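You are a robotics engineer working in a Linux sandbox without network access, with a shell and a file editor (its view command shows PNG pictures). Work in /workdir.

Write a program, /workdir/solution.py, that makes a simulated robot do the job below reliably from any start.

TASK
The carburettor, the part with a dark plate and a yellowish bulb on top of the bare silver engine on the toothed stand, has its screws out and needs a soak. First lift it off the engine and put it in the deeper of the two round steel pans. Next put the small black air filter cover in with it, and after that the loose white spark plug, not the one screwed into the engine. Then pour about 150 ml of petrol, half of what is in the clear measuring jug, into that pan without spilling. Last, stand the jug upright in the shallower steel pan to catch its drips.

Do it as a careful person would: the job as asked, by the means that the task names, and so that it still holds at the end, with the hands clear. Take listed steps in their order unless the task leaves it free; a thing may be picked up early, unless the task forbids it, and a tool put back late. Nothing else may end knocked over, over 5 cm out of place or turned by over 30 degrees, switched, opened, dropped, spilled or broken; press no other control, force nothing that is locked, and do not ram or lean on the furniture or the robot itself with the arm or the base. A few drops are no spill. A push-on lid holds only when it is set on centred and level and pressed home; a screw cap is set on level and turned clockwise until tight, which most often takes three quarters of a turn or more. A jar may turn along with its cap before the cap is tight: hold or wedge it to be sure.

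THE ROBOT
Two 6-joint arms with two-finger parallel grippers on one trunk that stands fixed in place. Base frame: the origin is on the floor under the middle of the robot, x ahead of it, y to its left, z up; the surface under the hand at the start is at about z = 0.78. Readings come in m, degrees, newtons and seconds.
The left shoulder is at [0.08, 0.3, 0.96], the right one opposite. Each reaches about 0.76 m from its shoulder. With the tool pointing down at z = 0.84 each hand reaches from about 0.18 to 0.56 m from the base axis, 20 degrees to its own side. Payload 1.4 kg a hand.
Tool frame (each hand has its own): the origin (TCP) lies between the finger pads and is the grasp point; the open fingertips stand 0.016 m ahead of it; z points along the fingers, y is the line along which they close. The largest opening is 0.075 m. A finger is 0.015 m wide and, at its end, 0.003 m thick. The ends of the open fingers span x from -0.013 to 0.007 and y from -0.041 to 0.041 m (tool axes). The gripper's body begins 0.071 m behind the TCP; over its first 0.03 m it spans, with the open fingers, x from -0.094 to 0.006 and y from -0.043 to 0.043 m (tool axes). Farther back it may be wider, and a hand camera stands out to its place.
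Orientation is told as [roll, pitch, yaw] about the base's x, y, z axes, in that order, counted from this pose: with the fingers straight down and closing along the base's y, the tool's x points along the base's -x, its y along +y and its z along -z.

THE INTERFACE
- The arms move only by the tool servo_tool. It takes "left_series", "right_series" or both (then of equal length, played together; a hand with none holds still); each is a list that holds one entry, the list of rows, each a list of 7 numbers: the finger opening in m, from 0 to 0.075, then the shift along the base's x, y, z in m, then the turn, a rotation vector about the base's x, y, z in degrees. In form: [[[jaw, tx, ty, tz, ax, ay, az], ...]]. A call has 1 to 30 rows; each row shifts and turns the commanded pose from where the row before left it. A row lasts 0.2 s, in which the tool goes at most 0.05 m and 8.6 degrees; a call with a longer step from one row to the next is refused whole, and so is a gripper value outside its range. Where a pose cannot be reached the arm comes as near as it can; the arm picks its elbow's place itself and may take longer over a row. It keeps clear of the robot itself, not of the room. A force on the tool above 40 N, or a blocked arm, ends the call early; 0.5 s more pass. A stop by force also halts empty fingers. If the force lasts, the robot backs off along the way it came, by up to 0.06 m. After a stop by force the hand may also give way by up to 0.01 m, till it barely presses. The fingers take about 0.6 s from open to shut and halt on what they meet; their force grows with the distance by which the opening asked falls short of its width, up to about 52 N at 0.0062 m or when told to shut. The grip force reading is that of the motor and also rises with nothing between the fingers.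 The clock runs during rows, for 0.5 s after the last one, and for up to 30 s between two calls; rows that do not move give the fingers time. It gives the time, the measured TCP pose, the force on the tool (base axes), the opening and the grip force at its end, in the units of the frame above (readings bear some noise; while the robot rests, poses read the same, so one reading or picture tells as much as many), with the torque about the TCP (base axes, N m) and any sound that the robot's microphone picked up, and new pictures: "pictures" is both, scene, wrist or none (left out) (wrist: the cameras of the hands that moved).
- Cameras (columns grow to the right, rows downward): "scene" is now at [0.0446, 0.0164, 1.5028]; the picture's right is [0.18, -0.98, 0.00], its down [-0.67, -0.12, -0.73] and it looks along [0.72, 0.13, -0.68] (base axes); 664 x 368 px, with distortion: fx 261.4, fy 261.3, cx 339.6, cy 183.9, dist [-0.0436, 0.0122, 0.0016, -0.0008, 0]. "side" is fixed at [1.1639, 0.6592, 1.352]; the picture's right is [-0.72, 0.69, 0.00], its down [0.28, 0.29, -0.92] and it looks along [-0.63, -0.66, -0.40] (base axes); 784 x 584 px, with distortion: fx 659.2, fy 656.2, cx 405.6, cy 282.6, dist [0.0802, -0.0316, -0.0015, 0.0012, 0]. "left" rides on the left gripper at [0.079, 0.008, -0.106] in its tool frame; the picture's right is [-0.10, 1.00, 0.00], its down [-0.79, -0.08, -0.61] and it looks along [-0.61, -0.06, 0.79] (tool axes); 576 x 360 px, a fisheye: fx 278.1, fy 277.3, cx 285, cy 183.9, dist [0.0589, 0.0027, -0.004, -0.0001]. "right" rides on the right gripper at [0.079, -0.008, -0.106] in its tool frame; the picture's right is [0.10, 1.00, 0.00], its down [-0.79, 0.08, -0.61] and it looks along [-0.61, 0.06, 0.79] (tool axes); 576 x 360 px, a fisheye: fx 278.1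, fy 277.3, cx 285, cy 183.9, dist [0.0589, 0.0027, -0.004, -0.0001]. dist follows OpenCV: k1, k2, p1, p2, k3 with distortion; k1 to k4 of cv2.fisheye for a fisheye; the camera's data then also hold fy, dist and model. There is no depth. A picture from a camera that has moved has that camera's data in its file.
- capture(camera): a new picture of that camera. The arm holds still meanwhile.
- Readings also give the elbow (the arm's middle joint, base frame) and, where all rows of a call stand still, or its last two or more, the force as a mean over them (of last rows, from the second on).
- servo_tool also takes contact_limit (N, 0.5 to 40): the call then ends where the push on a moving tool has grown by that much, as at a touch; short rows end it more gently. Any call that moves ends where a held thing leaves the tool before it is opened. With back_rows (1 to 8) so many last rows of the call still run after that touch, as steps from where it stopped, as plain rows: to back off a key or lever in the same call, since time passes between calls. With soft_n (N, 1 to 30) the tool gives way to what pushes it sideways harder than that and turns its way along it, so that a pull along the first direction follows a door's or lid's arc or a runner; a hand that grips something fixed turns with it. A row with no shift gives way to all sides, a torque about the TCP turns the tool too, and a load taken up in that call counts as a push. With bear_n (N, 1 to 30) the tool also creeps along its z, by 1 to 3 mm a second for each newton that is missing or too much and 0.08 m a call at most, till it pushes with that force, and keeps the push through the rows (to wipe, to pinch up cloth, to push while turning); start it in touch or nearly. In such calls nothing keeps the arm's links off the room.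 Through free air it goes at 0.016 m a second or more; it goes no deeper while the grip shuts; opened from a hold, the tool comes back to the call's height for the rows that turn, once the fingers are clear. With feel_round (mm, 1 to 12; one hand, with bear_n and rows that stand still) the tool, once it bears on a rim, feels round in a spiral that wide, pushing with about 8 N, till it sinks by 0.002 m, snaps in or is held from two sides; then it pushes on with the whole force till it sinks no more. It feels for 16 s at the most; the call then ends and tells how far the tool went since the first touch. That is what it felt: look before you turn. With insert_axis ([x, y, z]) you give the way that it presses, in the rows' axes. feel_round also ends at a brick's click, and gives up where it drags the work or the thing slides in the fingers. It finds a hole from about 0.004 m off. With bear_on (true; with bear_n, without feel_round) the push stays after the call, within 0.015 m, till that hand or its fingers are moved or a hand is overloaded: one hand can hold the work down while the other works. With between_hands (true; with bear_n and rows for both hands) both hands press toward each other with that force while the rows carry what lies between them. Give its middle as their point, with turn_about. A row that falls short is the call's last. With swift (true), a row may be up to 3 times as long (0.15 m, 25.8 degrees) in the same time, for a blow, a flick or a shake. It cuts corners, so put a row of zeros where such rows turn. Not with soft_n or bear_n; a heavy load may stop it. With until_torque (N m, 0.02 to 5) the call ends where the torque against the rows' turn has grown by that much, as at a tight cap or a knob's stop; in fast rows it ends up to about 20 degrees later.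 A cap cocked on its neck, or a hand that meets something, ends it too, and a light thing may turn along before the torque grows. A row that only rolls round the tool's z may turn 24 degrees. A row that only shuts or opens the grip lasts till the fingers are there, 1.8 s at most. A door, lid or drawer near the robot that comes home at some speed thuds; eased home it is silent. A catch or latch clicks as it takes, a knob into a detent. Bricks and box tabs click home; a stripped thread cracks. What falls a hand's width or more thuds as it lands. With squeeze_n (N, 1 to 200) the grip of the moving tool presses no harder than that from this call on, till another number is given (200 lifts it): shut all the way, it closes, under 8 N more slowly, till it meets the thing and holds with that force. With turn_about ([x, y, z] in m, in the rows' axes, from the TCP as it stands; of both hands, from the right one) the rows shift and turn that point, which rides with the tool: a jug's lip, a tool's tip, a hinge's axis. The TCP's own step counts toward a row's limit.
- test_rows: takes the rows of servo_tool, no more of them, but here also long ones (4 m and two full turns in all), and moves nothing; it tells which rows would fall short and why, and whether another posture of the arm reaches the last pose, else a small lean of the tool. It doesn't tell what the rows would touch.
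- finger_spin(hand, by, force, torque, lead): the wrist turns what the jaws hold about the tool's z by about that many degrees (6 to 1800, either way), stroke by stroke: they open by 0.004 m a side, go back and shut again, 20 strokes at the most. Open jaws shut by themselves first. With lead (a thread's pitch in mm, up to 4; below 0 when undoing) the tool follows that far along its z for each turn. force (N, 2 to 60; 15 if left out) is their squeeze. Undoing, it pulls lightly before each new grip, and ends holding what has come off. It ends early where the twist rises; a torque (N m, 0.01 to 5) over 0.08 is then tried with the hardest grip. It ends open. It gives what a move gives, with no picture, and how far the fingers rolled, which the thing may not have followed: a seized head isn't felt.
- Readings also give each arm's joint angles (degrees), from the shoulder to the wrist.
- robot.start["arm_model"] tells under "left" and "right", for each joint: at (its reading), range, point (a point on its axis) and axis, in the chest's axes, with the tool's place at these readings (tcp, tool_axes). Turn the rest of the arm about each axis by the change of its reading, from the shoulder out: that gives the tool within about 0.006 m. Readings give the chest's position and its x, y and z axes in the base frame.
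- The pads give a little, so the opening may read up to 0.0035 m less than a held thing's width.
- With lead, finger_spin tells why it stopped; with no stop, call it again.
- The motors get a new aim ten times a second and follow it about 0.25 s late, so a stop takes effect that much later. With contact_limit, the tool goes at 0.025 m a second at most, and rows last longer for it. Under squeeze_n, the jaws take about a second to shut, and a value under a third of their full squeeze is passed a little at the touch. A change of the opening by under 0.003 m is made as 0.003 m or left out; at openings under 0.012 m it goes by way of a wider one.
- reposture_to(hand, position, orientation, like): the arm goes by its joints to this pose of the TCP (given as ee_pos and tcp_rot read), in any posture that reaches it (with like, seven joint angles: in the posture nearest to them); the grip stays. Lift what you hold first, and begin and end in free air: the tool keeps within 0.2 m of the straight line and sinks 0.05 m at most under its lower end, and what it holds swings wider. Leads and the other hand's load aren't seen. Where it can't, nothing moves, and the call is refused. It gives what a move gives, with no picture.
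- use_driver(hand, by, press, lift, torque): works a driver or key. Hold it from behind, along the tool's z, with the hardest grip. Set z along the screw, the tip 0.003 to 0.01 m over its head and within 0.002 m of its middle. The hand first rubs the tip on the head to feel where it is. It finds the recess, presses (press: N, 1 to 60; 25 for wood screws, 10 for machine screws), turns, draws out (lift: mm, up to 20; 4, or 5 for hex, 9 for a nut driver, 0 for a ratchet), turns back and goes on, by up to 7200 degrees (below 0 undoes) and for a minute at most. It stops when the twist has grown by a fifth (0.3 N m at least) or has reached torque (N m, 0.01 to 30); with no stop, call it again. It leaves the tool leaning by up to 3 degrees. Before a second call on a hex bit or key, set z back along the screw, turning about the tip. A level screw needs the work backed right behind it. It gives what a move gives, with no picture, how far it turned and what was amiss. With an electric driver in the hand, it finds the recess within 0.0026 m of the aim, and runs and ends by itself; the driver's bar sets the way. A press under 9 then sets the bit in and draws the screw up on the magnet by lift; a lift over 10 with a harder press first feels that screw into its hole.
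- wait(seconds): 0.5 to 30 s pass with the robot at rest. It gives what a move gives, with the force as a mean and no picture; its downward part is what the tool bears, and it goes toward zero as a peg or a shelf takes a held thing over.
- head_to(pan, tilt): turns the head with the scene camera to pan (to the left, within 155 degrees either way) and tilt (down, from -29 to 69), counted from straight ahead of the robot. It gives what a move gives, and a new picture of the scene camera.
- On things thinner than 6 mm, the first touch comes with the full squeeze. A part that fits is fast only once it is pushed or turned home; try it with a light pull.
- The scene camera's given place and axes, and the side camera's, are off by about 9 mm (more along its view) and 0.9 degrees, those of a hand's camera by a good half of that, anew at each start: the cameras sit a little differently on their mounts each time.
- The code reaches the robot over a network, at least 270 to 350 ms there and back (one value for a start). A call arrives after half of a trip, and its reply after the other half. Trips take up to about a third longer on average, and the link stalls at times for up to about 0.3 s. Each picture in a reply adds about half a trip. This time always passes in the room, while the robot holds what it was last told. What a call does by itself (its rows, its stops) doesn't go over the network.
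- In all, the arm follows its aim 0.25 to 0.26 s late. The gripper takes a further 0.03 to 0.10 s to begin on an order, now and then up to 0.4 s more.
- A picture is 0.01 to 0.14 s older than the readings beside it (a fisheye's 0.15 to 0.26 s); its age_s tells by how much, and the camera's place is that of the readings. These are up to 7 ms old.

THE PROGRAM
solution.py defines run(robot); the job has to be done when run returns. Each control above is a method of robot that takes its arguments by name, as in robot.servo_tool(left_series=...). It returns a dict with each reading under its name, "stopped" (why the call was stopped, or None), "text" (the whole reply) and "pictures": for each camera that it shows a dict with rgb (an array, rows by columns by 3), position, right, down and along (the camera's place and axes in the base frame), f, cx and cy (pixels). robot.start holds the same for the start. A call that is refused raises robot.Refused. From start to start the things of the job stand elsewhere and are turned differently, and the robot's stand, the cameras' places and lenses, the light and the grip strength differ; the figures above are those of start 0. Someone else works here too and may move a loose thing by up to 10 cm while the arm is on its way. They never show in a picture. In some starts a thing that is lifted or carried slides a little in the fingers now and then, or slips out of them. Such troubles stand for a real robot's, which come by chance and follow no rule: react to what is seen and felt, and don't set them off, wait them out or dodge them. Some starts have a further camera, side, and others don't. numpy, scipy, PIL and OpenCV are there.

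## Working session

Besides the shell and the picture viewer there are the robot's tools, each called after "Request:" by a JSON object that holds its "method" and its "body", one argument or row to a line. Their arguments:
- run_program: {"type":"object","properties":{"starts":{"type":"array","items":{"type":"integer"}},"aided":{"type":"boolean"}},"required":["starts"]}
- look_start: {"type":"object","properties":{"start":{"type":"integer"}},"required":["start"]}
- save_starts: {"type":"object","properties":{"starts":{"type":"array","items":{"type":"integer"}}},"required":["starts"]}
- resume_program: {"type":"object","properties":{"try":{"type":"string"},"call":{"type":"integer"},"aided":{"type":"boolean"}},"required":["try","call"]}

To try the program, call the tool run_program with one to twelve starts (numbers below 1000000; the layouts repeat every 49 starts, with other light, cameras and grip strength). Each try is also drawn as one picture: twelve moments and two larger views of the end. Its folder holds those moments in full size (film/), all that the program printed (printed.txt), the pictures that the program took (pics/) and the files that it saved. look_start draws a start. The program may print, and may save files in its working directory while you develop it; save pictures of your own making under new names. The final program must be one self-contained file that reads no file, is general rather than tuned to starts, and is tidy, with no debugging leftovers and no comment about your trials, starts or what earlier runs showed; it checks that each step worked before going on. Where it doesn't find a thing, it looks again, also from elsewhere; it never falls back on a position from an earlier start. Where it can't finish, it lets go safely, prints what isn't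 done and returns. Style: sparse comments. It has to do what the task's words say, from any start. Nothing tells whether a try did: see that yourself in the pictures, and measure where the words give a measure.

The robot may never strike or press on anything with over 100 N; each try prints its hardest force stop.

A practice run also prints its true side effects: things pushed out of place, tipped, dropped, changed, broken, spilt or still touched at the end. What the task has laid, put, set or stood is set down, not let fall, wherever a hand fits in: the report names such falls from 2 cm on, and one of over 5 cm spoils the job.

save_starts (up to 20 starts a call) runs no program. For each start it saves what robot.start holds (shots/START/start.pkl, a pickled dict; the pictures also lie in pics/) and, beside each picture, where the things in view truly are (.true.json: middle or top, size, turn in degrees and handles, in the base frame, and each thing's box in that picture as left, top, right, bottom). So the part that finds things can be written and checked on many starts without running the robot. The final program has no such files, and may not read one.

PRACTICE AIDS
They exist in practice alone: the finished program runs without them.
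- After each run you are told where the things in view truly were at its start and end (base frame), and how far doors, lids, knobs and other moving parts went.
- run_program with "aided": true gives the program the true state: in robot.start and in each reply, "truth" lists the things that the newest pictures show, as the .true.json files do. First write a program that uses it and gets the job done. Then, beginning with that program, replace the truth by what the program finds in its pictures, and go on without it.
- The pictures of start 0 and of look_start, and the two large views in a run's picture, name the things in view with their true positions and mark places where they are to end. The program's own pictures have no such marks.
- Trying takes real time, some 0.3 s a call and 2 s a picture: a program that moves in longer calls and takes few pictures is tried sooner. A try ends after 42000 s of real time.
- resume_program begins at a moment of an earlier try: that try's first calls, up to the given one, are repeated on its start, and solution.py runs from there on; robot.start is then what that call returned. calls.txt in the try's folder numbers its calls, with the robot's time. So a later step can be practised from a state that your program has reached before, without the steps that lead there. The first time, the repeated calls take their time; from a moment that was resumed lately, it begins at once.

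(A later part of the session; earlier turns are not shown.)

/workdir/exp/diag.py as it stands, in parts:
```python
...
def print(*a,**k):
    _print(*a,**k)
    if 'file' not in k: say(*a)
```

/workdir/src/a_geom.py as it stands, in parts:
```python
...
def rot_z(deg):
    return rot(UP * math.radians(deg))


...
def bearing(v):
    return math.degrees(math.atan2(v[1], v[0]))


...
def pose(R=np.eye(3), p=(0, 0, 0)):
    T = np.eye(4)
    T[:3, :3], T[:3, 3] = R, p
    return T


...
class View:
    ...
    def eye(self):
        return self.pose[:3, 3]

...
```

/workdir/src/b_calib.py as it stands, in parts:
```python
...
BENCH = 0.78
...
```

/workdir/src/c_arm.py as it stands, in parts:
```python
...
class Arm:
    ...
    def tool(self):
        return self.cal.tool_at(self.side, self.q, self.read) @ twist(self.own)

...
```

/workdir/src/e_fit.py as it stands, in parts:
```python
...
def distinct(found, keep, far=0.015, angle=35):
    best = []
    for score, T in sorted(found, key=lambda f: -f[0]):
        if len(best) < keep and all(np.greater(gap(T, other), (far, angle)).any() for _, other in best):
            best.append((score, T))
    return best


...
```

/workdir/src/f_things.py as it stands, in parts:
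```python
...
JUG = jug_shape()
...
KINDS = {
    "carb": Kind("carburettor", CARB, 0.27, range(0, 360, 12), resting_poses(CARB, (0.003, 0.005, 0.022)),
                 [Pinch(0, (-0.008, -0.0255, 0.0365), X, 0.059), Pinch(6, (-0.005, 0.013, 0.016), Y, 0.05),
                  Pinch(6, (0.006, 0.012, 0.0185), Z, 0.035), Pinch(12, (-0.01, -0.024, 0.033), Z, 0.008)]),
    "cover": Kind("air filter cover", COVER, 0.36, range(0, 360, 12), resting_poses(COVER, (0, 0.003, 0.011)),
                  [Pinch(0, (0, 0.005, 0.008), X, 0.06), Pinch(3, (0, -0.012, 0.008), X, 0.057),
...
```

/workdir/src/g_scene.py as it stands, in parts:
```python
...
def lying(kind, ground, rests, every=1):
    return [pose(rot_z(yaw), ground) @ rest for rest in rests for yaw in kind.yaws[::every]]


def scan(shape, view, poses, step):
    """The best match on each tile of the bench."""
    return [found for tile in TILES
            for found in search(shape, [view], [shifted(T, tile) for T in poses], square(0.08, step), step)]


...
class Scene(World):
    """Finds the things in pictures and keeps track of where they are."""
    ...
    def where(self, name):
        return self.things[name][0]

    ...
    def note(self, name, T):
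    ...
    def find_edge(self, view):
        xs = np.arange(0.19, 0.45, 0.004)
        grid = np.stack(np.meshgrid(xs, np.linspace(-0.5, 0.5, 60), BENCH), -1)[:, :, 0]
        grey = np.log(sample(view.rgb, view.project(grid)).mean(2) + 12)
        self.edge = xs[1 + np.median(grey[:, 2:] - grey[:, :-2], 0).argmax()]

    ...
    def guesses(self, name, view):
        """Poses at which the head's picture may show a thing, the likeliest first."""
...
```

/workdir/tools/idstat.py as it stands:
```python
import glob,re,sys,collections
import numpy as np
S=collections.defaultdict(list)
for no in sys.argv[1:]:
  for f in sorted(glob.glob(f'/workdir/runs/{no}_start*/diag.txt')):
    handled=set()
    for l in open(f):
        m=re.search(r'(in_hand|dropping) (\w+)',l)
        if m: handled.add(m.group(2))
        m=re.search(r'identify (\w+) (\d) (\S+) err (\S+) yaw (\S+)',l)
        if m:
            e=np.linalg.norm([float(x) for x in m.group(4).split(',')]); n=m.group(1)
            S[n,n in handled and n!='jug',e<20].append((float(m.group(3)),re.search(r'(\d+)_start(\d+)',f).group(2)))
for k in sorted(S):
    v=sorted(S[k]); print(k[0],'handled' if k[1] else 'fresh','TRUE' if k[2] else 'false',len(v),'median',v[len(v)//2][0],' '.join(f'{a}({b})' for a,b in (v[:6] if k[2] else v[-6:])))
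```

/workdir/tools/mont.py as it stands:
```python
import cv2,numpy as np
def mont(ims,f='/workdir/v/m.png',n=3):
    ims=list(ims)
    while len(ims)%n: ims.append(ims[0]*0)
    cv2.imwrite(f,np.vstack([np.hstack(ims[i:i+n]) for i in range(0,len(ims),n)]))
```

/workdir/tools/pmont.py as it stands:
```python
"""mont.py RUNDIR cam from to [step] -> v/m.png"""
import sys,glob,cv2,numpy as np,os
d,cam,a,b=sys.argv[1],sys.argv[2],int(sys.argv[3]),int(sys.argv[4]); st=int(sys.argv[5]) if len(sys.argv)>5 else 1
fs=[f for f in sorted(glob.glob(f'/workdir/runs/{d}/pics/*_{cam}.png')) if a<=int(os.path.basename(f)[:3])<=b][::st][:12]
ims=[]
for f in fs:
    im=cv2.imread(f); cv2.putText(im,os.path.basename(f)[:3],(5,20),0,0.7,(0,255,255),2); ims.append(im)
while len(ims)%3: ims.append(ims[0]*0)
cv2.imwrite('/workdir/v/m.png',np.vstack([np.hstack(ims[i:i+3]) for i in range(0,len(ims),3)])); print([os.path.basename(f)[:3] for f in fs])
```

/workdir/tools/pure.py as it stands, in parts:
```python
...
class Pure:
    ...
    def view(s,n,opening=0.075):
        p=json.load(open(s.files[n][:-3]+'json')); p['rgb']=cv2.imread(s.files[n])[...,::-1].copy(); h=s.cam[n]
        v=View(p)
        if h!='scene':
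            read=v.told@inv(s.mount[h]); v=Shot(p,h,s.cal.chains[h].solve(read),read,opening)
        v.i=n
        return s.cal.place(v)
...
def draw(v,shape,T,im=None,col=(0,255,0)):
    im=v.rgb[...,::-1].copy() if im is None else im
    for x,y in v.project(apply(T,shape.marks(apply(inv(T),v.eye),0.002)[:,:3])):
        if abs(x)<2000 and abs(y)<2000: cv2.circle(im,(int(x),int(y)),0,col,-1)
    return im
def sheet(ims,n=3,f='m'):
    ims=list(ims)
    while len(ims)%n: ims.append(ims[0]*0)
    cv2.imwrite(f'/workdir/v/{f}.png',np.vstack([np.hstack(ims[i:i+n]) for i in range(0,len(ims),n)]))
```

```bash
cd /workdir; cat src/e_fit.py
```

```text
from d_plan import *
# Kinds of marks: any edge, a step in brightness, a step in yellowness, red print.
EDGE, LIGHT, WARM, RED = range(4)
BINS = 8
YELLOW = np.float32([-3.2, 7.2, -4.0])


def ring(r, z, at=(0, 0), n=32):
    a = np.linspace(0, 2 * np.pi, n + 1)
    return np.c_[at[0] + r * np.cos(a), at[1] + r * np.sin(a), np.full(n + 1, z)]


def loop(corners, z):
    return np.array([(x, y, z) for x, y in list(corners) + [corners[0]]])


def square(half, step):
    u = np.arange(-round(half / step), round(half / step) + 1) * step
    return np.stack(np.meshgrid(u, u, [0.0]), -1).reshape(-1, 3)


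def corners_of(solid):
    kind, a, b = solid[:3]
    if kind == "box":
        return np.stack(np.meshgrid(*zip(a, b)), -1).reshape(-1, 3)
    if kind == "prism":
        return np.vstack([loop(a, z) for z in b])
    if kind == "drum":
        return np.vstack([ring(a, z) for z in b])
    if kind == "wall":
        return np.vstack([ring(r + solid[3], z) for r, z in (a, b)])
    ball = np.vstack([ring(math.cos(t), math.sin(t), n=12) for t in np.linspace(-1.4, 1.4, 7)]) * solid[3]
    return np.vstack([ball + a, ball + b])


def thinned(points, cell):
    return points[np.unique(np.round(points / cell).astype(int), axis=0, return_index=True)[1]]


def facing(direction):
    z = unit(direction)
    x = unit(np.cross(z, UP if abs(z[2]) < 0.999 else (1, 0, 0)))
    return np.array([x, np.cross(z, x), z]).T


def in_sight(distance, points, eye, depth):
    rays = eye - points
    rays /= np.linalg.norm(rays, axis=1)[:, None]
    steps = np.arange(0.0, min(depth, np.linalg.norm(eye - points.mean(0)) - 0.03), 0.0035)
    return distance(points[:, None] + rays[:, None] * steps[:, None]).min(1, initial=1) > -0.001


class Shape:
    """A thing's solids, and the marks that their outlines and its painted or creased lines leave in a picture."""

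    def __init__(self, parts, lines=(), clear=False):
        self.solids = [solid for solid, _ in parts]
        self.parts = [(corners_of(solid), marks) for solid, marks in parts]
        self.lines = [(np.array(points, float), marks) for points, marks in lines]
        self.clear = clear
        points = np.vstack([p for p, _ in self.parts])
        self.hull = points[ConvexHull(points).vertices]
        self.middle = (points.min(0) + points.max(0)) / 2
        self.radius = np.linalg.norm(points - self.middle, axis=1).max()

    def distance(self, points):
        return np.min([solid_distance(solid, points) for solid in self.solids], 0)

    @functools.cache
    def skin(self, cell):
        """Points all over the surface."""
        spans = [np.arange(a, b + 0.001, 0.002) for a, b in zip(self.hull.min(0), self.hull.max(0))]
        points = np.stack(np.meshgrid(*spans), -1).reshape(-1, 3)
        return thinned(np.vstack([self.hull, points[np.abs(self.distance(points)) < 0.001]]), cell)

    def marks(self, eye, spacing):
        """Rows of point, tangent, kind and weight, as seen from the eye; all in the thing's axes."""
        axes = facing(self.middle - eye)

        def flat(points):
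            local = (points - eye) @ axes
            return local[:, :2] / local[:, 2:] * np.linalg.norm(self.middle - eye)

        curves = list(self.lines)
        for points, marks in self.parts:
            order = cv2.convexHull(flat(points).astype(np.float32) * 1000, clockwise=True, returnPoints=False)[:, 0]
            curves.append((points[np.r_[order, order[0]]], marks))
        rows = []
        for points, marks in curves:
            run = np.r_[0, np.cumsum(np.linalg.norm(np.diff(flat(points), axis=0), axis=1) + 1e-9)]
            n = max(min(len(points), 10), round(run[-1] / spacing))
            at = np.interp((np.arange(n) + 0.5) / n * run[-1], run, np.arange(len(run)))
            along = np.diff(points, axis=0)[at.astype(int)]
            spots = points[at.astype(int)] + along * (at % 1)[:, None]
            rows += [np.c_[spots, along, np.full(n, kind), np.full(n, weight * run[-1] / n)]
                     for kind, weight in marks.items()]
        rows = np.vstack(rows)
        return rows[in_sight(self.distance, rows[:, :3], eye, 0.001 if self.clear else 1.6 * self.radius)]


def edge_filters():
    y, x = np.mgrid[-6:7, -6:7].astype(np.float32)
    for a in np.arange(BINS) * np.pi / BINS:
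        along, across = x * math.cos(a) + y * math.sin(a), x * math.sin(a) - y * math.cos(a)
        kernel = across * np.exp(-along ** 2 / 12.5 - across ** 2 / 2)
        yield 2 * kernel / np.abs(kernel).sum()


def blurred(image, sigma):
    if sigma > 3:
        size = (2 * round(sigma * 1.2) + 1,) * 2
        return cv2.blur(cv2.blur(image, size), size)
    return cv2.GaussianBlur(image, (0, 0), sigma)


class Patch:
    """The part of a picture that shows a ball of space, as maps of the marks found there."""

    def __init__(self, view, centre, radius, cell=0.0007):
        self.view = view
        self.far = np.linalg.norm(centre - view.eye)
        self.axes = facing(centre - view.eye)
        wide = math.tan(math.asin(min(radius / self.far, 0.8)))
        self.f = min(1.2 * view.f[0], self.far / cell, 170 / wide)
        self.half = int(wide * self.f) + 6
        u = np.arange(-self.half, self.half + 1) / self.f
        px = view.project(np.dstack(np.meshgrid(u, u) + (np.ones((len(u),) * 2),)) @ self.axes.T + view.eye)
        self.valid = view.inside(px) * sample(view.clear(), px, cv2.INTER_NEAREST).astype(np.float32)
        rgb = blurred(view.rgb, 0.5 * view.f[0] / self.f) if self.f < 0.8 * view.f[0] else view.rgb
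        self.rgb = sample(rgb, px, cv2.INTER_CUBIC)
        self.log = np.log(self.rgb + np.float32(14))
        self.grey = self.log.mean(2)
        edges = np.abs([cv2.filter2D(self.grey, -1, kernel) for kernel in edge_filters()]) * self.valid
        strongest = edges.max(0)
        edges *= (edges / (strongest + 1e-6)) ** 2
        self.edges = np.tanh(edges / (0.02 + 1.5 * blurred(strongest, 3)))
        self.cache = {}

    def maps(self, kind, slack):
        if (kind, slack) in self.cache:
            return self.cache[kind, slack]
        r = slack * self.f / self.far
        if kind in (LIGHT, WARM):
            sigma = max(0.8 * r, 1.0)
            level = blurred(self.grey / 0.4 if kind == LIGHT else self.log @ YELLOW, sigma)
            gy, gx = np.float32(2.5 * sigma) * np.array(np.gradient(level))
            maps = [np.tanh(gx * math.sin(a) - gy * math.cos(a)) for a in np.arange(BINS) * np.pi / BINS]
        else:
            maps = self.edges
            if kind == RED:
                size = 2 * round(0.003 * self.f / self.far) + 3
                red = cv2.morphologyEx(blurred(self.log[..., 0] - self.log[..., 1], 1.0), cv2.MORPH_TOPHAT,
                                       np.ones((size, size)))
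                maps = [np.tanh((red / 0.08) ** 2) * self.valid]
            disc = cv2.getStructuringElement(cv2.MORPH_ELLIPSE, (2 * round(0.5 * r) + 1,) * 2)
            maps = [blurred(cv2.dilate(m, disc), max(0.45 * r, 0.6)) for m in maps]
            maps = [1.6 * (m - blurred(m, 2 * r + 4)) for m in maps]
        self.cache[kind, slack] = np.vstack([m * self.valid for m in maps])
        return self.cache[kind, slack]

    def scorer(self, shape, T, slack, blocked=None):
        """A function that rates poses near T by the marks found, and the share of the marks in view."""
        rows = shape.marks(apply(inv(T), self.view.eye), max(shape.radius / 20, slack * shape.radius / 0.05))
        if not len(rows):
            return lambda poses: np.zeros(len(poses)), 0.0
        rows[:, 7] /= np.abs(rows[:, 7]).sum()
        if blocked is not None:
            rows[:, 7] *= in_sight(blocked, apply(T, rows[:, :3]), self.view.eye, 0.3)
        local = (apply(T, rows[:, :3]) - self.view.eye) @ self.axes
        along = rows[:, 3:6] @ T[:3, :3].T @ self.axes
        along = along[:, :2] * local[:, 2:] - local[:, :2] * along[:, 2:]
        way = np.round(np.arctan2(along[:, 1], along[:, 0]) / np.pi * BINS).astype(int) % (2 * BINS)
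        kinds, size = rows[:, 6].astype(int), 2 * self.half + 1
        weights = np.float32(rows[:, 7] * np.where((way >= BINS) & np.isin(kinds, (LIGHT, WARM)), -1, 1))
        offsets = np.float32((way % BINS) * size * (kinds != RED))
        points = np.float32(np.c_[rows[:, :3], np.ones(len(rows))].T)
        camera = np.array([[self.f, 0, self.half], [0, self.f, self.half], [0, 0, 1]]) @ inv(
            pose(self.axes, self.view.eye))[:3]

        def rate(poses):
            cameras = np.float32(camera @ poses).reshape(-1, 4)
            total = 0
            for kind in set(kinds):
                some = kinds == kind
                x, y, z = (cameras @ points[:, some]).reshape(len(poses), 3, -1).transpose(1, 0, 2)
                z = np.maximum(z, 0.01)
                total += cv2.remap(self.maps(kind, slack), x / z, np.clip(y / z, 0, size - 1) + offsets[some],
                                   cv2.INTER_LINEAR) @ weights[some]
            return total

        seen = sample(self.valid, local[:, :2] / local[:, 2:] * self.f + self.half)
        return rate, float(seen @ np.abs(weights))


def patches_of(views, centre, radius, cell=0.0007):
    return [Patch(v, centre, radius, cell) for v in views
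            if v.inside(v.project(centre), -20) and unit(centre - v.eye) @ v.pose[:3, 2] > 0.4]


def search(shape, views, poses, shifts, slack, keep=1):
    """Tries every pose at every shift, or at its own shifts. Gives the best few that differ, with their scores."""
    centre = apply(poses[0], shape.middle)
    patches = patches_of(views, centre, shape.radius + np.linalg.norm(shifts, axis=-1).max() + 0.01, slack / 3)
    found = []
    for T, own in zip(poses if patches else (), np.broadcast_to(shifts, (len(poses),) + shifts.shape[-2:])):
        tries = np.tile(T, (len(own), 1, 1))
        tries[:, :3, 3] += own
        scores = np.mean([p.scorer(shape, T, slack)[0](tries) for p in patches], 0)
        found.append((scores.max(), tries[scores.argmax()]))
    return distinct(found, keep)


def distinct(found, keep, far=0.015, angle=35):
    best = []
    for score, T in sorted(found, key=lambda f: -f[0]):
        if len(best) < keep and all(np.greater(gap(T, other), (far, angle)).any() for _, other in best):
            best.append((score, T))
    return best


def moved(T, pivot, x):
    """The pose after each row's turn (a rotation vector about the pivot) and shift."""
    R = Rotation.from_rotvec(x[:, :3]).as_matrix()
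    out = np.tile(T, (len(x), 1, 1))
    out[:, :3, :3], out[:, :3, 3] = R @ T[:3, :3], R @ (T[:3, 3] - pivot) + pivot + x[:, 3:6]
    return out


def climb(rater, spread, rounds=3):
    """The best score and parameters, from coarse to fine. rater(x, slack) gives a score for rows near x."""
    rng, n = np.random.default_rng(0), len(spread)
    mean, cov = np.zeros(n), np.eye(n) / 3
    for slack in (0.005, 0.0025, 0.001):
        rate = rater(mean * spread, slack)
        cov = 3 * cov + 0.003 * np.eye(n)
        for count in [500] + [200] * rounds:
            z = mean + rng.normal(size=(count, n)) @ np.linalg.cholesky(cov).T
            scores = rate(z * spread)
            elite = z[np.argsort(0.003 * (z ** 2).sum(1) - scores)[:20]]
            mean, cov = elite.mean(0), 0.8 * np.cov(elite.T) + 0.2 * cov
    return float(scores.max()), mean * spread


def fit(shape, views, T, shift, turn, pivot=None, blocked=None, floor=None):
    """Moves a pose by about the given shifts (m) and turns (degrees) to where the marks agree best."""
    spread = np.r_[np.radians(np.ones(3) * turn), np.ones(3) * shift]
    centre = apply(T, shape.middle)
    patches = patches_of(views, centre, shape.radius + 2.5 * spread[3:].max() + 0.012)
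    if not patches:
        return 0.0, T

    def poses(x):
        out = moved(T, centre if pivot is None else pivot, np.atleast_2d(x))
        if floor is not None:
            out[:, 2, 3] = np.maximum(out[:, 2, 3], floor - (out[:, 2, :3] @ shape.hull.T).min(1))
        return out

    def rater(near, slack):
        rates, seen = zip(*[p.scorer(shape, poses(near)[0], slack, blocked) for p in patches])
        return lambda x: sum(rate(poses(x)) for rate in rates) / max(sum(seen), 0.4 * len(seen))

    score, best = climb(rater, spread)
    return score, poses(best)[0]


class Tint:
    """Where pictures show small round spots of one hue (logarithms of red over green and of green over blue)."""

    SIZES = 2.0 ** np.arange(0.5, 4)

    def __init__(self, views, radius, hue):
        self.views, self.radius, self.maps = views, radius, []
        for view in views:
            hues = -np.diff(np.log(blurred(view.rgb + np.float32(14), 0.8)), axis=2)
            alike = np.exp(-(((hues - np.median(hues, (0, 1)) - hue) / (0.11, 0.19)) ** 2).sum(2)) * view.clear()
            self.maps.append(np.array([blurred(alike, 0.4 * r) - blurred(alike, 1.8 * r) for r in self.SIZES]).clip(0))

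    def votes(self, points):
        votes = []
        for view, maps in zip(self.views, self.maps):
            size = self.radius * view.f[0] / np.linalg.norm(points - view.eye, axis=1)
            index = [np.interp(size, self.SIZES, range(len(maps))), *view.project(points).T[::-1]]
            votes.append(ndimage.map_coordinates(maps, index, order=1))
        return np.array(votes)

    def places(self, possible):
        """The places on which two or more pictures agree, with their scores."""
        found = []
        for view, maps in zip(self.views, self.maps):
            best = maps.max(0)
            for ray in view.rays(np.argwhere((best == cv2.dilate(best, np.ones((15, 15)))) & (best > 0.25))[:, ::-1]):
                points = view.eye + np.arange(0.1, 1.0, 0.002)[:, None] * ray
                scores = np.sort(self.votes(points), 0)[:-1].sum(0) * possible(points)
                found.append((scores.max(), pose(p=points[scores.argmax()])))
        return [(score, T[:3, 3]) for score, T in distinct(found, 4) if score > 0.1]
```

```bash
cd /workdir; cat > /tmp/j1.py <<'E'
import sys; sys.path[:0]=['/workdir/tools']
from pure import *
import time
P=Pure('031_start403'); sc=Scene(P.rig); v=P.view(4); 
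sc.note("carb",sc.guesses("carb",v)[0]); sc.find_edge(v)
for name in KINDS:
    g=sc.guesses(name,v); print(name,[(T[:2,3].round(3),round(bearing(T[:3,0]))) for T in g]); sc.note(name,g[0])
kind=KINDS['jug']; poses=lying(kind,np.zeros(3),kind.rests[:1],4)
for n in (4,53,228):
    v=P.view(n); t=time.time()
    f=distinct(scan(kind.shape,v,poses,0.004),8,0.07,360); print(n,time.time()-t)
    for s,T in f: print('  ',round(s,3),T[:2,3].round(3),round(bearing(T[:3,0])))
T=pose(rot_z(1),(0.478-0.026*0+0,-0.408,BENCH))
ims=[]
for n in (31,33,36,38,41,43,46,49):
    ims.append(P.view(n).rgb[...,::-1].copy())
sheet(ims,3)
E
python /tmp/j1.py; grep -n "jug" tools/idstat.py | head; ls tools old | tr '\n' ' '
```

```text
carb [(array([0.509, 0.176]), -128), (array([ 0.444, -0.584]), 144), (array([0.273, 0.104]), -24)]
cover [(array([0.516, 0.407]), 168), (array([0.852, 0.393]), 24), (array([0.277, 0.456]), -120)]
plug [(array([0.348, 0.28 ]), -90), (array([0.484, 0.164]), 30), (array([ 0.52, -0.42]), -75)]
tin [(array([ 0.412, -0.128]), 0), (array([ 0.696, -0.104]), 0), (array([0.488, 0.116]), 0)]
dish [(array([ 0.732, -0.108]), 0), (array([ 0.536, -0.48 ]), 0), (array([ 0.388, -0.124]), 0)]
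jug [(array([ 0.464, -0.412]), 0), (array([ 0.62 , -0.092]), 0), (array([ 0.336, -0.104]), -48)]
4 2.503016233444214
   0.321 [ 0.464 -0.412] 0
   0.189 [ 0.62  -0.092] 0
   0.185 [ 0.336 -0.104] -48
   0.181 [0.816 0.164] 0
   0.172 [0.344 0.152] 0
   0.163 [0.58  0.176] -96
   0.153 [ 0.56  -0.488] 96
   0.15 [0.776 0.392] 24
53 2.6119351387023926
   0.326 [ 0.464 -0.412] 0
   0.191 [ 0.62  -0.092] 0
   0.185 [ 0.336 -0.104] -48
   0.179 [0.816 0.164] 0
   0.17 [0.344 0.152] 0
   0.159 [0.58  0.176] -96
   0.156 [0.292 0.28 ] -96
   0.147 [ 0.56  -0.488] 96
228 2.519331455230713
   0.317 [ 0.464 -0.412] 0
   0.187 [ 0.62  -0.092] 0
   0.181 [ 0.36  -0.124] 168
   0.169 [0.344 0.152] 0
   0.166 [0.58  0.176] 48
   0.158 [0.816 0.164] 0
   0.155 [0.86  0.368] -144
   0.146 [ 0.56  -0.488] 96
13:            S[n,n in handled and n!='jug',e<20].append((float(m.group(3)),re.search(r'(\d+)_start(\d+)',f).group(2)))
old: gauge_018.pkl gauge_019.pkl gauge_020.pkl gauge_023.pkl solution_027.py solution_029.py src1 src_020 src_023 src_027 tips_017_start2.pkl tips_017_start5.pkl tips_017_start9.pkl tips_018_start18.pkl tips_018_start19.pkl tips_018_start20.pkl tips_018_start21.pkl tips_018_start24.pkl tips_018_start26.pkl tips_018_start28.pkl tips_018_start29.pkl tips_019_start0.pkl tips_019_start17.pkl tips_019_start18.pkl tips_019_start19.pkl tips_019_start20.pkl tips_019_start23.pkl tips_019_start25.pkl tips_019_start26.pkl tips_019_start28.pkl tips_019_start35.pkl tips_020_start50.pkl tips_020_start52.pkl tips_020_start53.pkl tips_020_start56.pkl tips_020_start57.pkl tips_020_start60.pkl tips_020_start73.pkl tips_020_start76.pkl tips_020_start80.pkl tips_020_start81.pkl tips_023_start104.pkl tips_023_start108.pkl tips_023_start111.pkl tips_023_start112.pkl tips_023_start113.pkl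 tips_023_start114.pkl tips_023_start115.pkl tips_023_start116.pkl tips_023_start119.pkl tips_023_start127.pkl tips_024_start197.pkl tips_024_start226.pkl tips_024_start227.pkl tips_024_start228.pkl tips_024_start229.pkl tips_024_start230.pkl tips_024_start232.pkl tips_024_start233.pkl tips_024_start234.pkl tips_024_start235.pkl  tools: anyw.py build.py cal2.py data.py dev.py ends.py f1.py f2.py fake.py fitmodel.py fuzz.py fz.sh g1.py g2.py gload.py grips.py gset.py gtest.py h1.py hd.py hv.py idstat.py inh.py inh2.py lay.py learn.py logio.py ls.py mkexp.sh mkmap.py mont.py notes.py p1.py p2.py p3.py p4.py p5.py p6.py par.sh pmont.py prep.py pure.py s1.py s2.py s3.py s4.py s5.py s6.py shapes.py sim.py sub.py tball.py tcal.py tik.py tips.py tips2.py tipset.py tiptest.py tops.py tr.py trstat.py unused.py wet.py wristcal.py 
```

View /workdir/v/m.png

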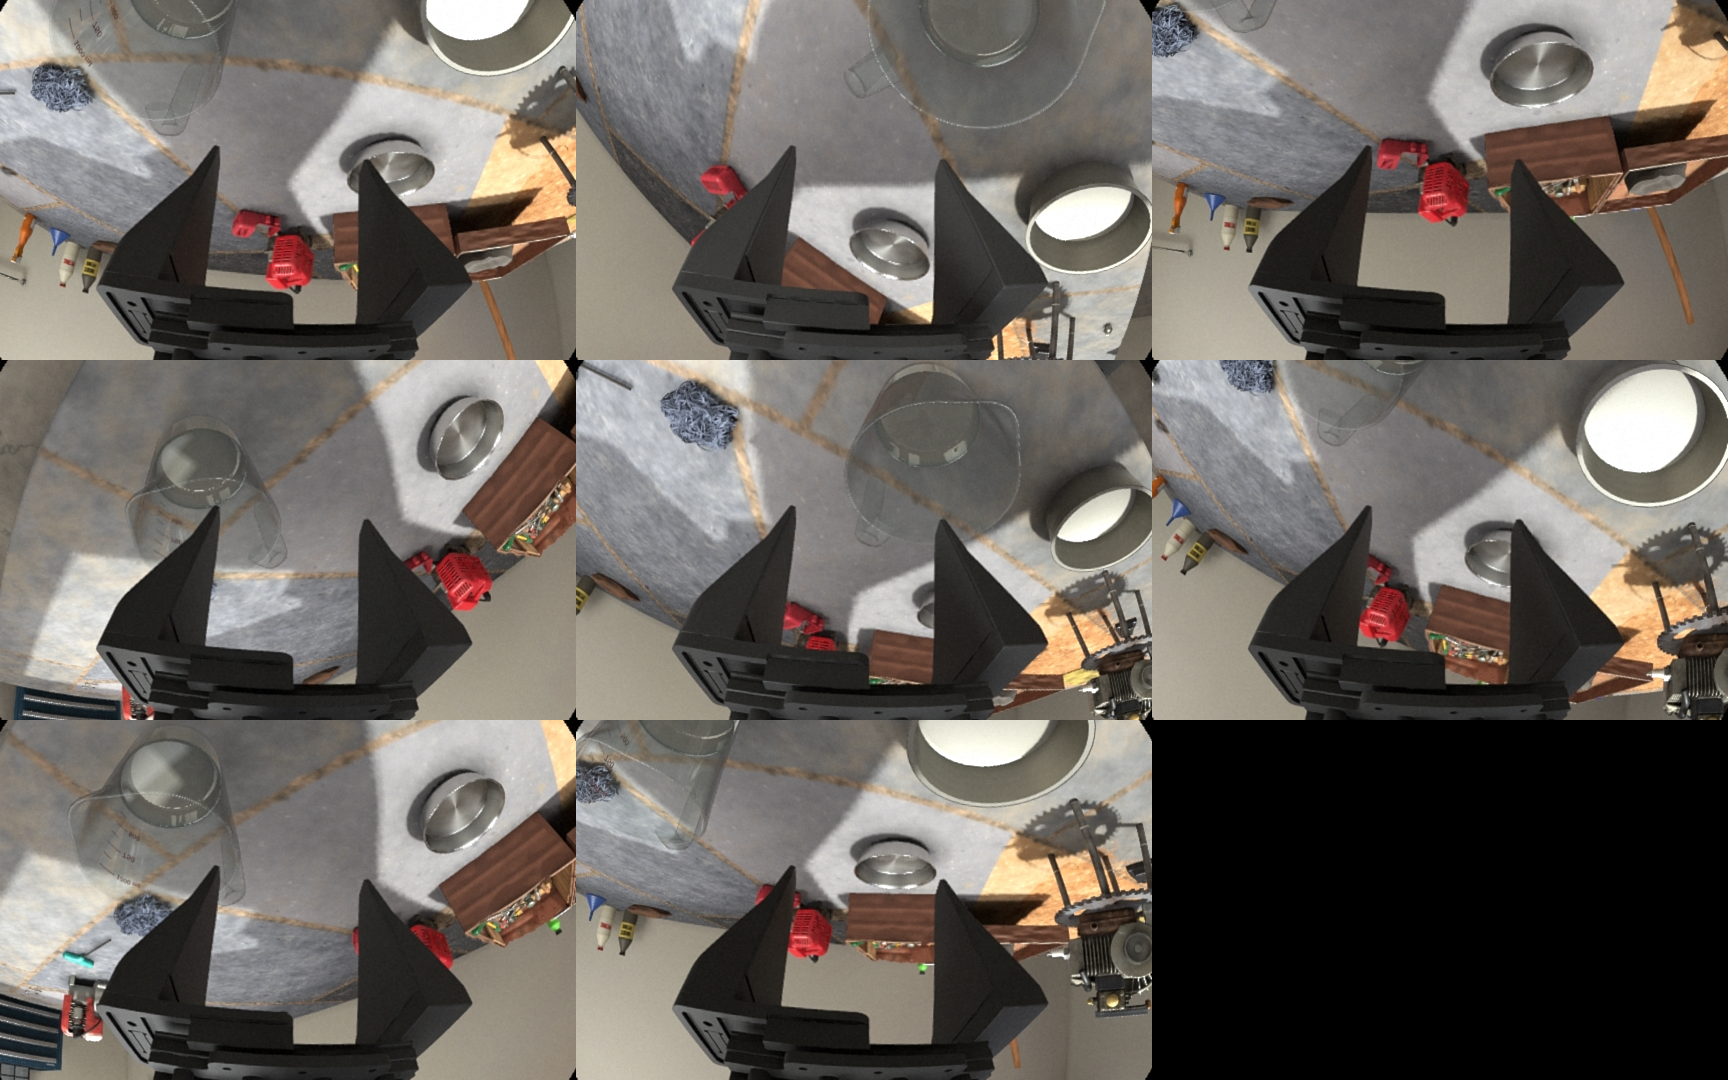

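```bash
cd /workdir; cat > /tmp/j2.py <<'E'
import sys; sys.path[:0]=['/workdir/tools']
from pure import *
import time
P=Pure('031_start403'); sc=Scene(P.rig); v=P.view(4); 
sc.note("carb",sc.guesses("carb",v)[0]); sc.find_edge(v); print('edge',sc.edge)
sc.things["clutter"] = (np.eye(4), [("box", (0.2, -1, 0), (1.5, 1, BENCH + 0.135))])
for name in KINDS:
    g=sc.guesses(name,v); print(name,[(T[:2,3].round(3),round(bearing(T[:3,0]))) for T in g]); sc.note(name,g[0])
del sc.things['clutter']
for n in (231,233,235,242,244,246,253,255):
    s=P.view(n); print(n,s.tool[:3,3],np.degrees(s.q).round(1) if hasattr(s,'q') else '', 'z',s.tool[:3,2])
v=P.view(249); print([(T[:2,3].round(3),round(bearing(T[:3,0]))) for T in sc.guesses('jug',v)])
sheet([draw(P.view(n),JUG,sc.where('jug')) for n in (231,233,235)],3)
E
python /tmp/j2.py; cat src/c_arm.py
```

```text
edge 0.2980000000000001
carb [(array([0.509, 0.176]), -128), (array([ 0.444, -0.584]), 144), (array([0.273, 0.104]), -24)]
cover [(array([0.516, 0.407]), 168), (array([0.852, 0.393]), 24), (array([0.731, 0.249]), 48)]
plug [(array([0.348, 0.28 ]), -90), (array([0.64 , 0.128]), -165), (array([0.584, 0.268]), 135)]
tin [(array([ 0.412, -0.128]), 0), (array([ 0.696, -0.104]), 0), (array([0.488, 0.116]), 0)]
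dish [(array([ 0.732, -0.108]), 0), (array([ 0.536, -0.48 ]), 0), (array([ 0.388, -0.124]), 0)]
jug [(array([0.22 , 0.404]), -168), (array([ 0.464, -0.412]), 0), (array([ 0.62 , -0.092]), 0)]
231 [ 0.5842 -0.0541  0.9054] [ 30.9  52.7  52.2  43.3 121.   41.6] z [ 0.6653 -0.2162 -0.7146]
233 [ 0.6285 -0.132   0.8969] [16.2 54.4 49.5 40.1 89.8  1.4] z [ 0.5767  0.1557 -0.802 ]
235 [ 0.6515 -0.2063  0.8632] [  1.2  54.9  61.5  25.   52.7 -35.3] z [ 0.4933  0.6046 -0.6254]
242 [ 0.3475 -0.1237  0.9501] [30.  14.5 94.7 62.9 96.5 40.4] z [ 0.1973 -0.0377 -0.9796]
244 [ 0.3597 -0.1535  0.9452] [25.7 13.3 97.5 58.3 89.5  1.4] z [ 0.188   0.0802 -0.9789]
246 [ 0.3809 -0.1849  0.9538] [ 19.9  14.6  93.8  63.1  80.6 -38.8] z [ 0.1029  0.1916 -0.9761]
253 [0.1628 0.2242 0.9643] [78.3 29.7 79.2 28.2 89.1  1.5] z [ 0.1378  0.675  -0.7249]
255 [0.2574 0.2609 0.9297] [ 62.2  51.2  53.5  37.   51.3 -36.4] z [-0.3129  0.7235 -0.6153]
[(array([0.22 , 0.404]), -168), (array([ 0.62 , -0.092]), 0), (array([ 0.36 , -0.124]), 168)]
from b_calib import *


class Trouble(Exception):
    """A step that went wrong."""


# pose: of the thing in the tool's axes; origin: the tool's pose when it was taken
Load = namedtuple("Load", "name points pose origin")


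class Rig:
    """The robot, its newest readings and its calibration."""

    def __init__(self, robot):
        self.robot = robot
        self.now = start = robot.start
        chest = pose(np.array(start["chest axes"]).T, start["chest position"])
        chains = {s: Kinematics(start["arm_model"][s], chest) for s in SIDES}
        self.cal = Calibration(chains, None)
        self.arms = self.left, self.right = Arm(self, "left"), Arm(self, "right")

    def call(self, name, **args):
        try:
            reply = getattr(self.robot, name)(**args)
        except self.robot.Refused as refusal:
            raise Trouble(str(refusal)) from refusal
        if "left_ee_pos" in reply:
            self.now = reply
        return reply


class Arm:
    """Moves one hand to true poses. Rows shift the command, so the sag already taken up stays taken up."""

    def __init__(self, rig, side):
        self.rig, self.side, self.cal = rig, side, rig.cal
        self.chain = rig.cal.chains[side]
        self.jaw = JAW
        self.load = None
        self.own = np.zeros(6)

    def reading(self, name):
        return self.rig.now[f"{self.side}_{name}"]

    @property
    def q(self):
        return np.radians(self.reading("joint angles"))[Kinematics.JOINTS]

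    @property
    def width(self):
        return self.reading("width")

    @property
    def empty(self):
        return self.width < 0.0015

    @property
    def held(self):
        return apply(self.load.pose, self.load.points) if self.load else None

    @property
    def read(self):
        return pose(Rotation.from_euler("xyz", self.reading("tcp_rot"), degrees=True).as_matrix() @ DOWN_POSE,
                    self.reading("ee_pos"))

    @property
    def tool(self):
        return self.cal.tool_at(self.side, self.q, self.read) @ twist(self.own)

    @property
    def foot(self):
        return self.chain.points[0]

    def holds(self, name):
        return bool(self.load) and self.load.name == name

    def rows(self, start, stops, step, turn):
        rows = []
        for stop in stops:
            far, angle = gap(start, stop)
            n = max(1, math.ceil(max(far / step, angle / turn)))
            move = np.r_[stop[:3, 3] - start[:3, 3], np.degrees(rotvec(stop[:3, :3] @ start[:3, :3].T))] / n
            rows += [[self.jaw] + move.tolist()] * n
            start = stop
        return rows

    def send(self, rows, **options):
        """Plays rows. Tells whether all of them were within reach."""
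        for i in range(0, len(rows), 30):
            reply = self.rig.call("servo_tool", **{f"{self.side}_series": [rows[i:i + 30]]}, **options)
            if reply["stopped"]:
                raise Trouble(reply["stopped"])
            if self.load and self.empty:
                raise Trouble("it slipped out of the fingers")
            if any("out of reach" in key for key in reply):
                return False
        return True

    def play(self, path, step=0.035, turn=6.0):
        """Follows a list of joint readings."""
        return self.send(self.rows(self.read, self.chain.forward(path), step, turn))

    def follow(self, poses, step=0.012, turn=4.0):
        """Follows a list of true poses."""
        path = self.cal.joints_for(self.side, poses @ inv(twist(self.own)))
        if np.isnan(path).any():
            raise Trouble("out of reach")
        return self.play(path, step, turn)

    def slide(self, T, step=0.012):
        return self.follow(line(self.tool, T), step)

    def settle(self, T, budget=0.025):
        """Works off what sag and friction leave. The budget (m) keeps a blocked arm from being wound up."""
        for _ in range(4):
            here, read = self.tool, self.read
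            far, angle = gap(here, T)
            if far < 0.0015 and angle < 0.6 or budget < 0.001:
                break
            gain = min(0.9, budget / (far + 1e-6))
            budget -= gain * far
            self.send(self.rows(read, [blend(here, T, gain) @ inv(here) @ read], 0.01, 3.0))

    def arrive(self, T, step):
        """Goes the last bit to a pose at which the hand may touch something. Gives how far short it stays."""
        self.slide(T, step)
        self.settle(T, np.clip(1.4 * gap(self.tool, T)[0] - 0.001, 0.003, 0.018))
        return gap(self.tool, T)[0]

    def grip(self, opening):
        self.jaw = float(np.clip(opening, 0.0, JAW))
        self.load = None
        self.send([[self.jaw] + [0.0] * 6] * 2)

    def shoot(self):
        picture = self.rig.call("capture", camera=self.side)["pictures"][self.side]
        shot = self.cal.place(Shot(picture, self.side, self.q, self.read, self.width))
        if self.load:
            shot.hidden = [self.held]
        return shot

    def sight(self):
        """A picture, from which the hand also learns how far it is off in this posture."""
        shot = self.shoot()
        self.cal.link(shot, 0.002, 0.016)
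        if self.cal.refine(shot, give=4.0) >= 30:
            self.own = shot.own
        shot.own = self.own
        return self.cal.place(shot)
```

View /workdir/v/m.png

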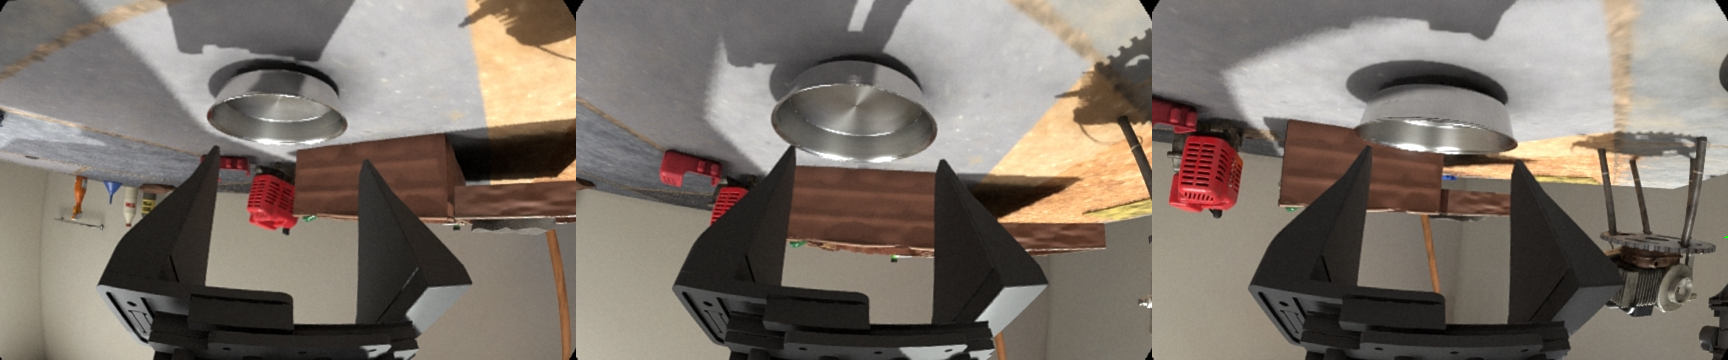

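```bash
cd /workdir
cat runs/031_start395/printed.txt; ls runs/031_start395/pics | grep -v json | sed 's/.png//; s/_left/L/; s/_right/R/; s/_scene/S/' | tr '\n' ' '; python tools/pmont.py 031_start395 scene 60 999 3; for d in runs/0*; do n=$(ls $d/pics 2>/dev/null | wc -l); [ $n -gt 50 ] && echo -n "$(basename $d) "; done; ls shots_x | tr '\n' ' '
```

```text
Trouble: stopped in row 7 (left hand): the held thing left the tool; the commanded pose is now the measured one
Trouble: stopped in row 10 (right hand): the held thing left the tool; the commanded pose is now the measured one
Done; poured about 150 of 300 ml.
000L 000R 000S 000_side 004S 007L 010L 012L 015L 017L 020L 022L 025L 030R 032R 035R 037R 040R 042R 045R 048R 052S 058L 060L 062L 068S 070L 073L 075L 080L 081S 084L 085S 091L 100S 105L 107L 109L 114S 118R 120R 122R 125R 127R 129R 134R 135S 141R 142S 157S 161L 163L 166L 170S 174R 176R 178R 183R 184S 189R 190S 199R 201S 203R 212R 214R 218S 220L 222L 224L 230L 231S 237L 238S 247L 254S 257L 266L 268L 269S 273S 276L 278L 280L 284L 285S 290L 291S 299L 305S 309L 318L 320L 325S 328R 330R 332R 335S 338R 340R 342R 345S 347R 349R 351R 356R 357S 360R 361S 381S 384R 386R 388R 397R 398S 402R 403S 410R 412R 413S 416R 419R 422R 425R 428R 429S 438R 441R 444R 447R 450S 453R 462R 464R 467S ['068', '100', '142', '184', '218', '254', '285', '325', '357', '398', '429']
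023_start104 023_start108 023_start111 023_start112 023_start113 023_start114 023_start115 023_start116 023_start119 023_start127 024_start197 024_start226 024_start227 024_start228 024_start229 024_start230 024_start232 024_start233 024_start234 024_start235 025_start228 025_start248 025_start249 025_start252 025_start253 025_start256 025_start266 025_start269 025_start272 025_start274 026_start294 026_start296 026_start299 026_start303 026_start306 026_start313 026_start314 026_start317 026_start319 026_start320 027_start40 027_start41 027_start42 027_start43 027_start44 027_start45 027_start46 027_start47 027_start48 030_start347 030_start349 030_start353 030_start358 030_start360 030_start361 030_start371 030_start378 030_start386 030_start390 031_start392 031_start393 031_start394 031_start395 031_start397 031_start399 031_start400 031_start401 031_start403 031_start404 100 103 104 107 108 110 111 112 113 114 392 395 400 403 47 
```

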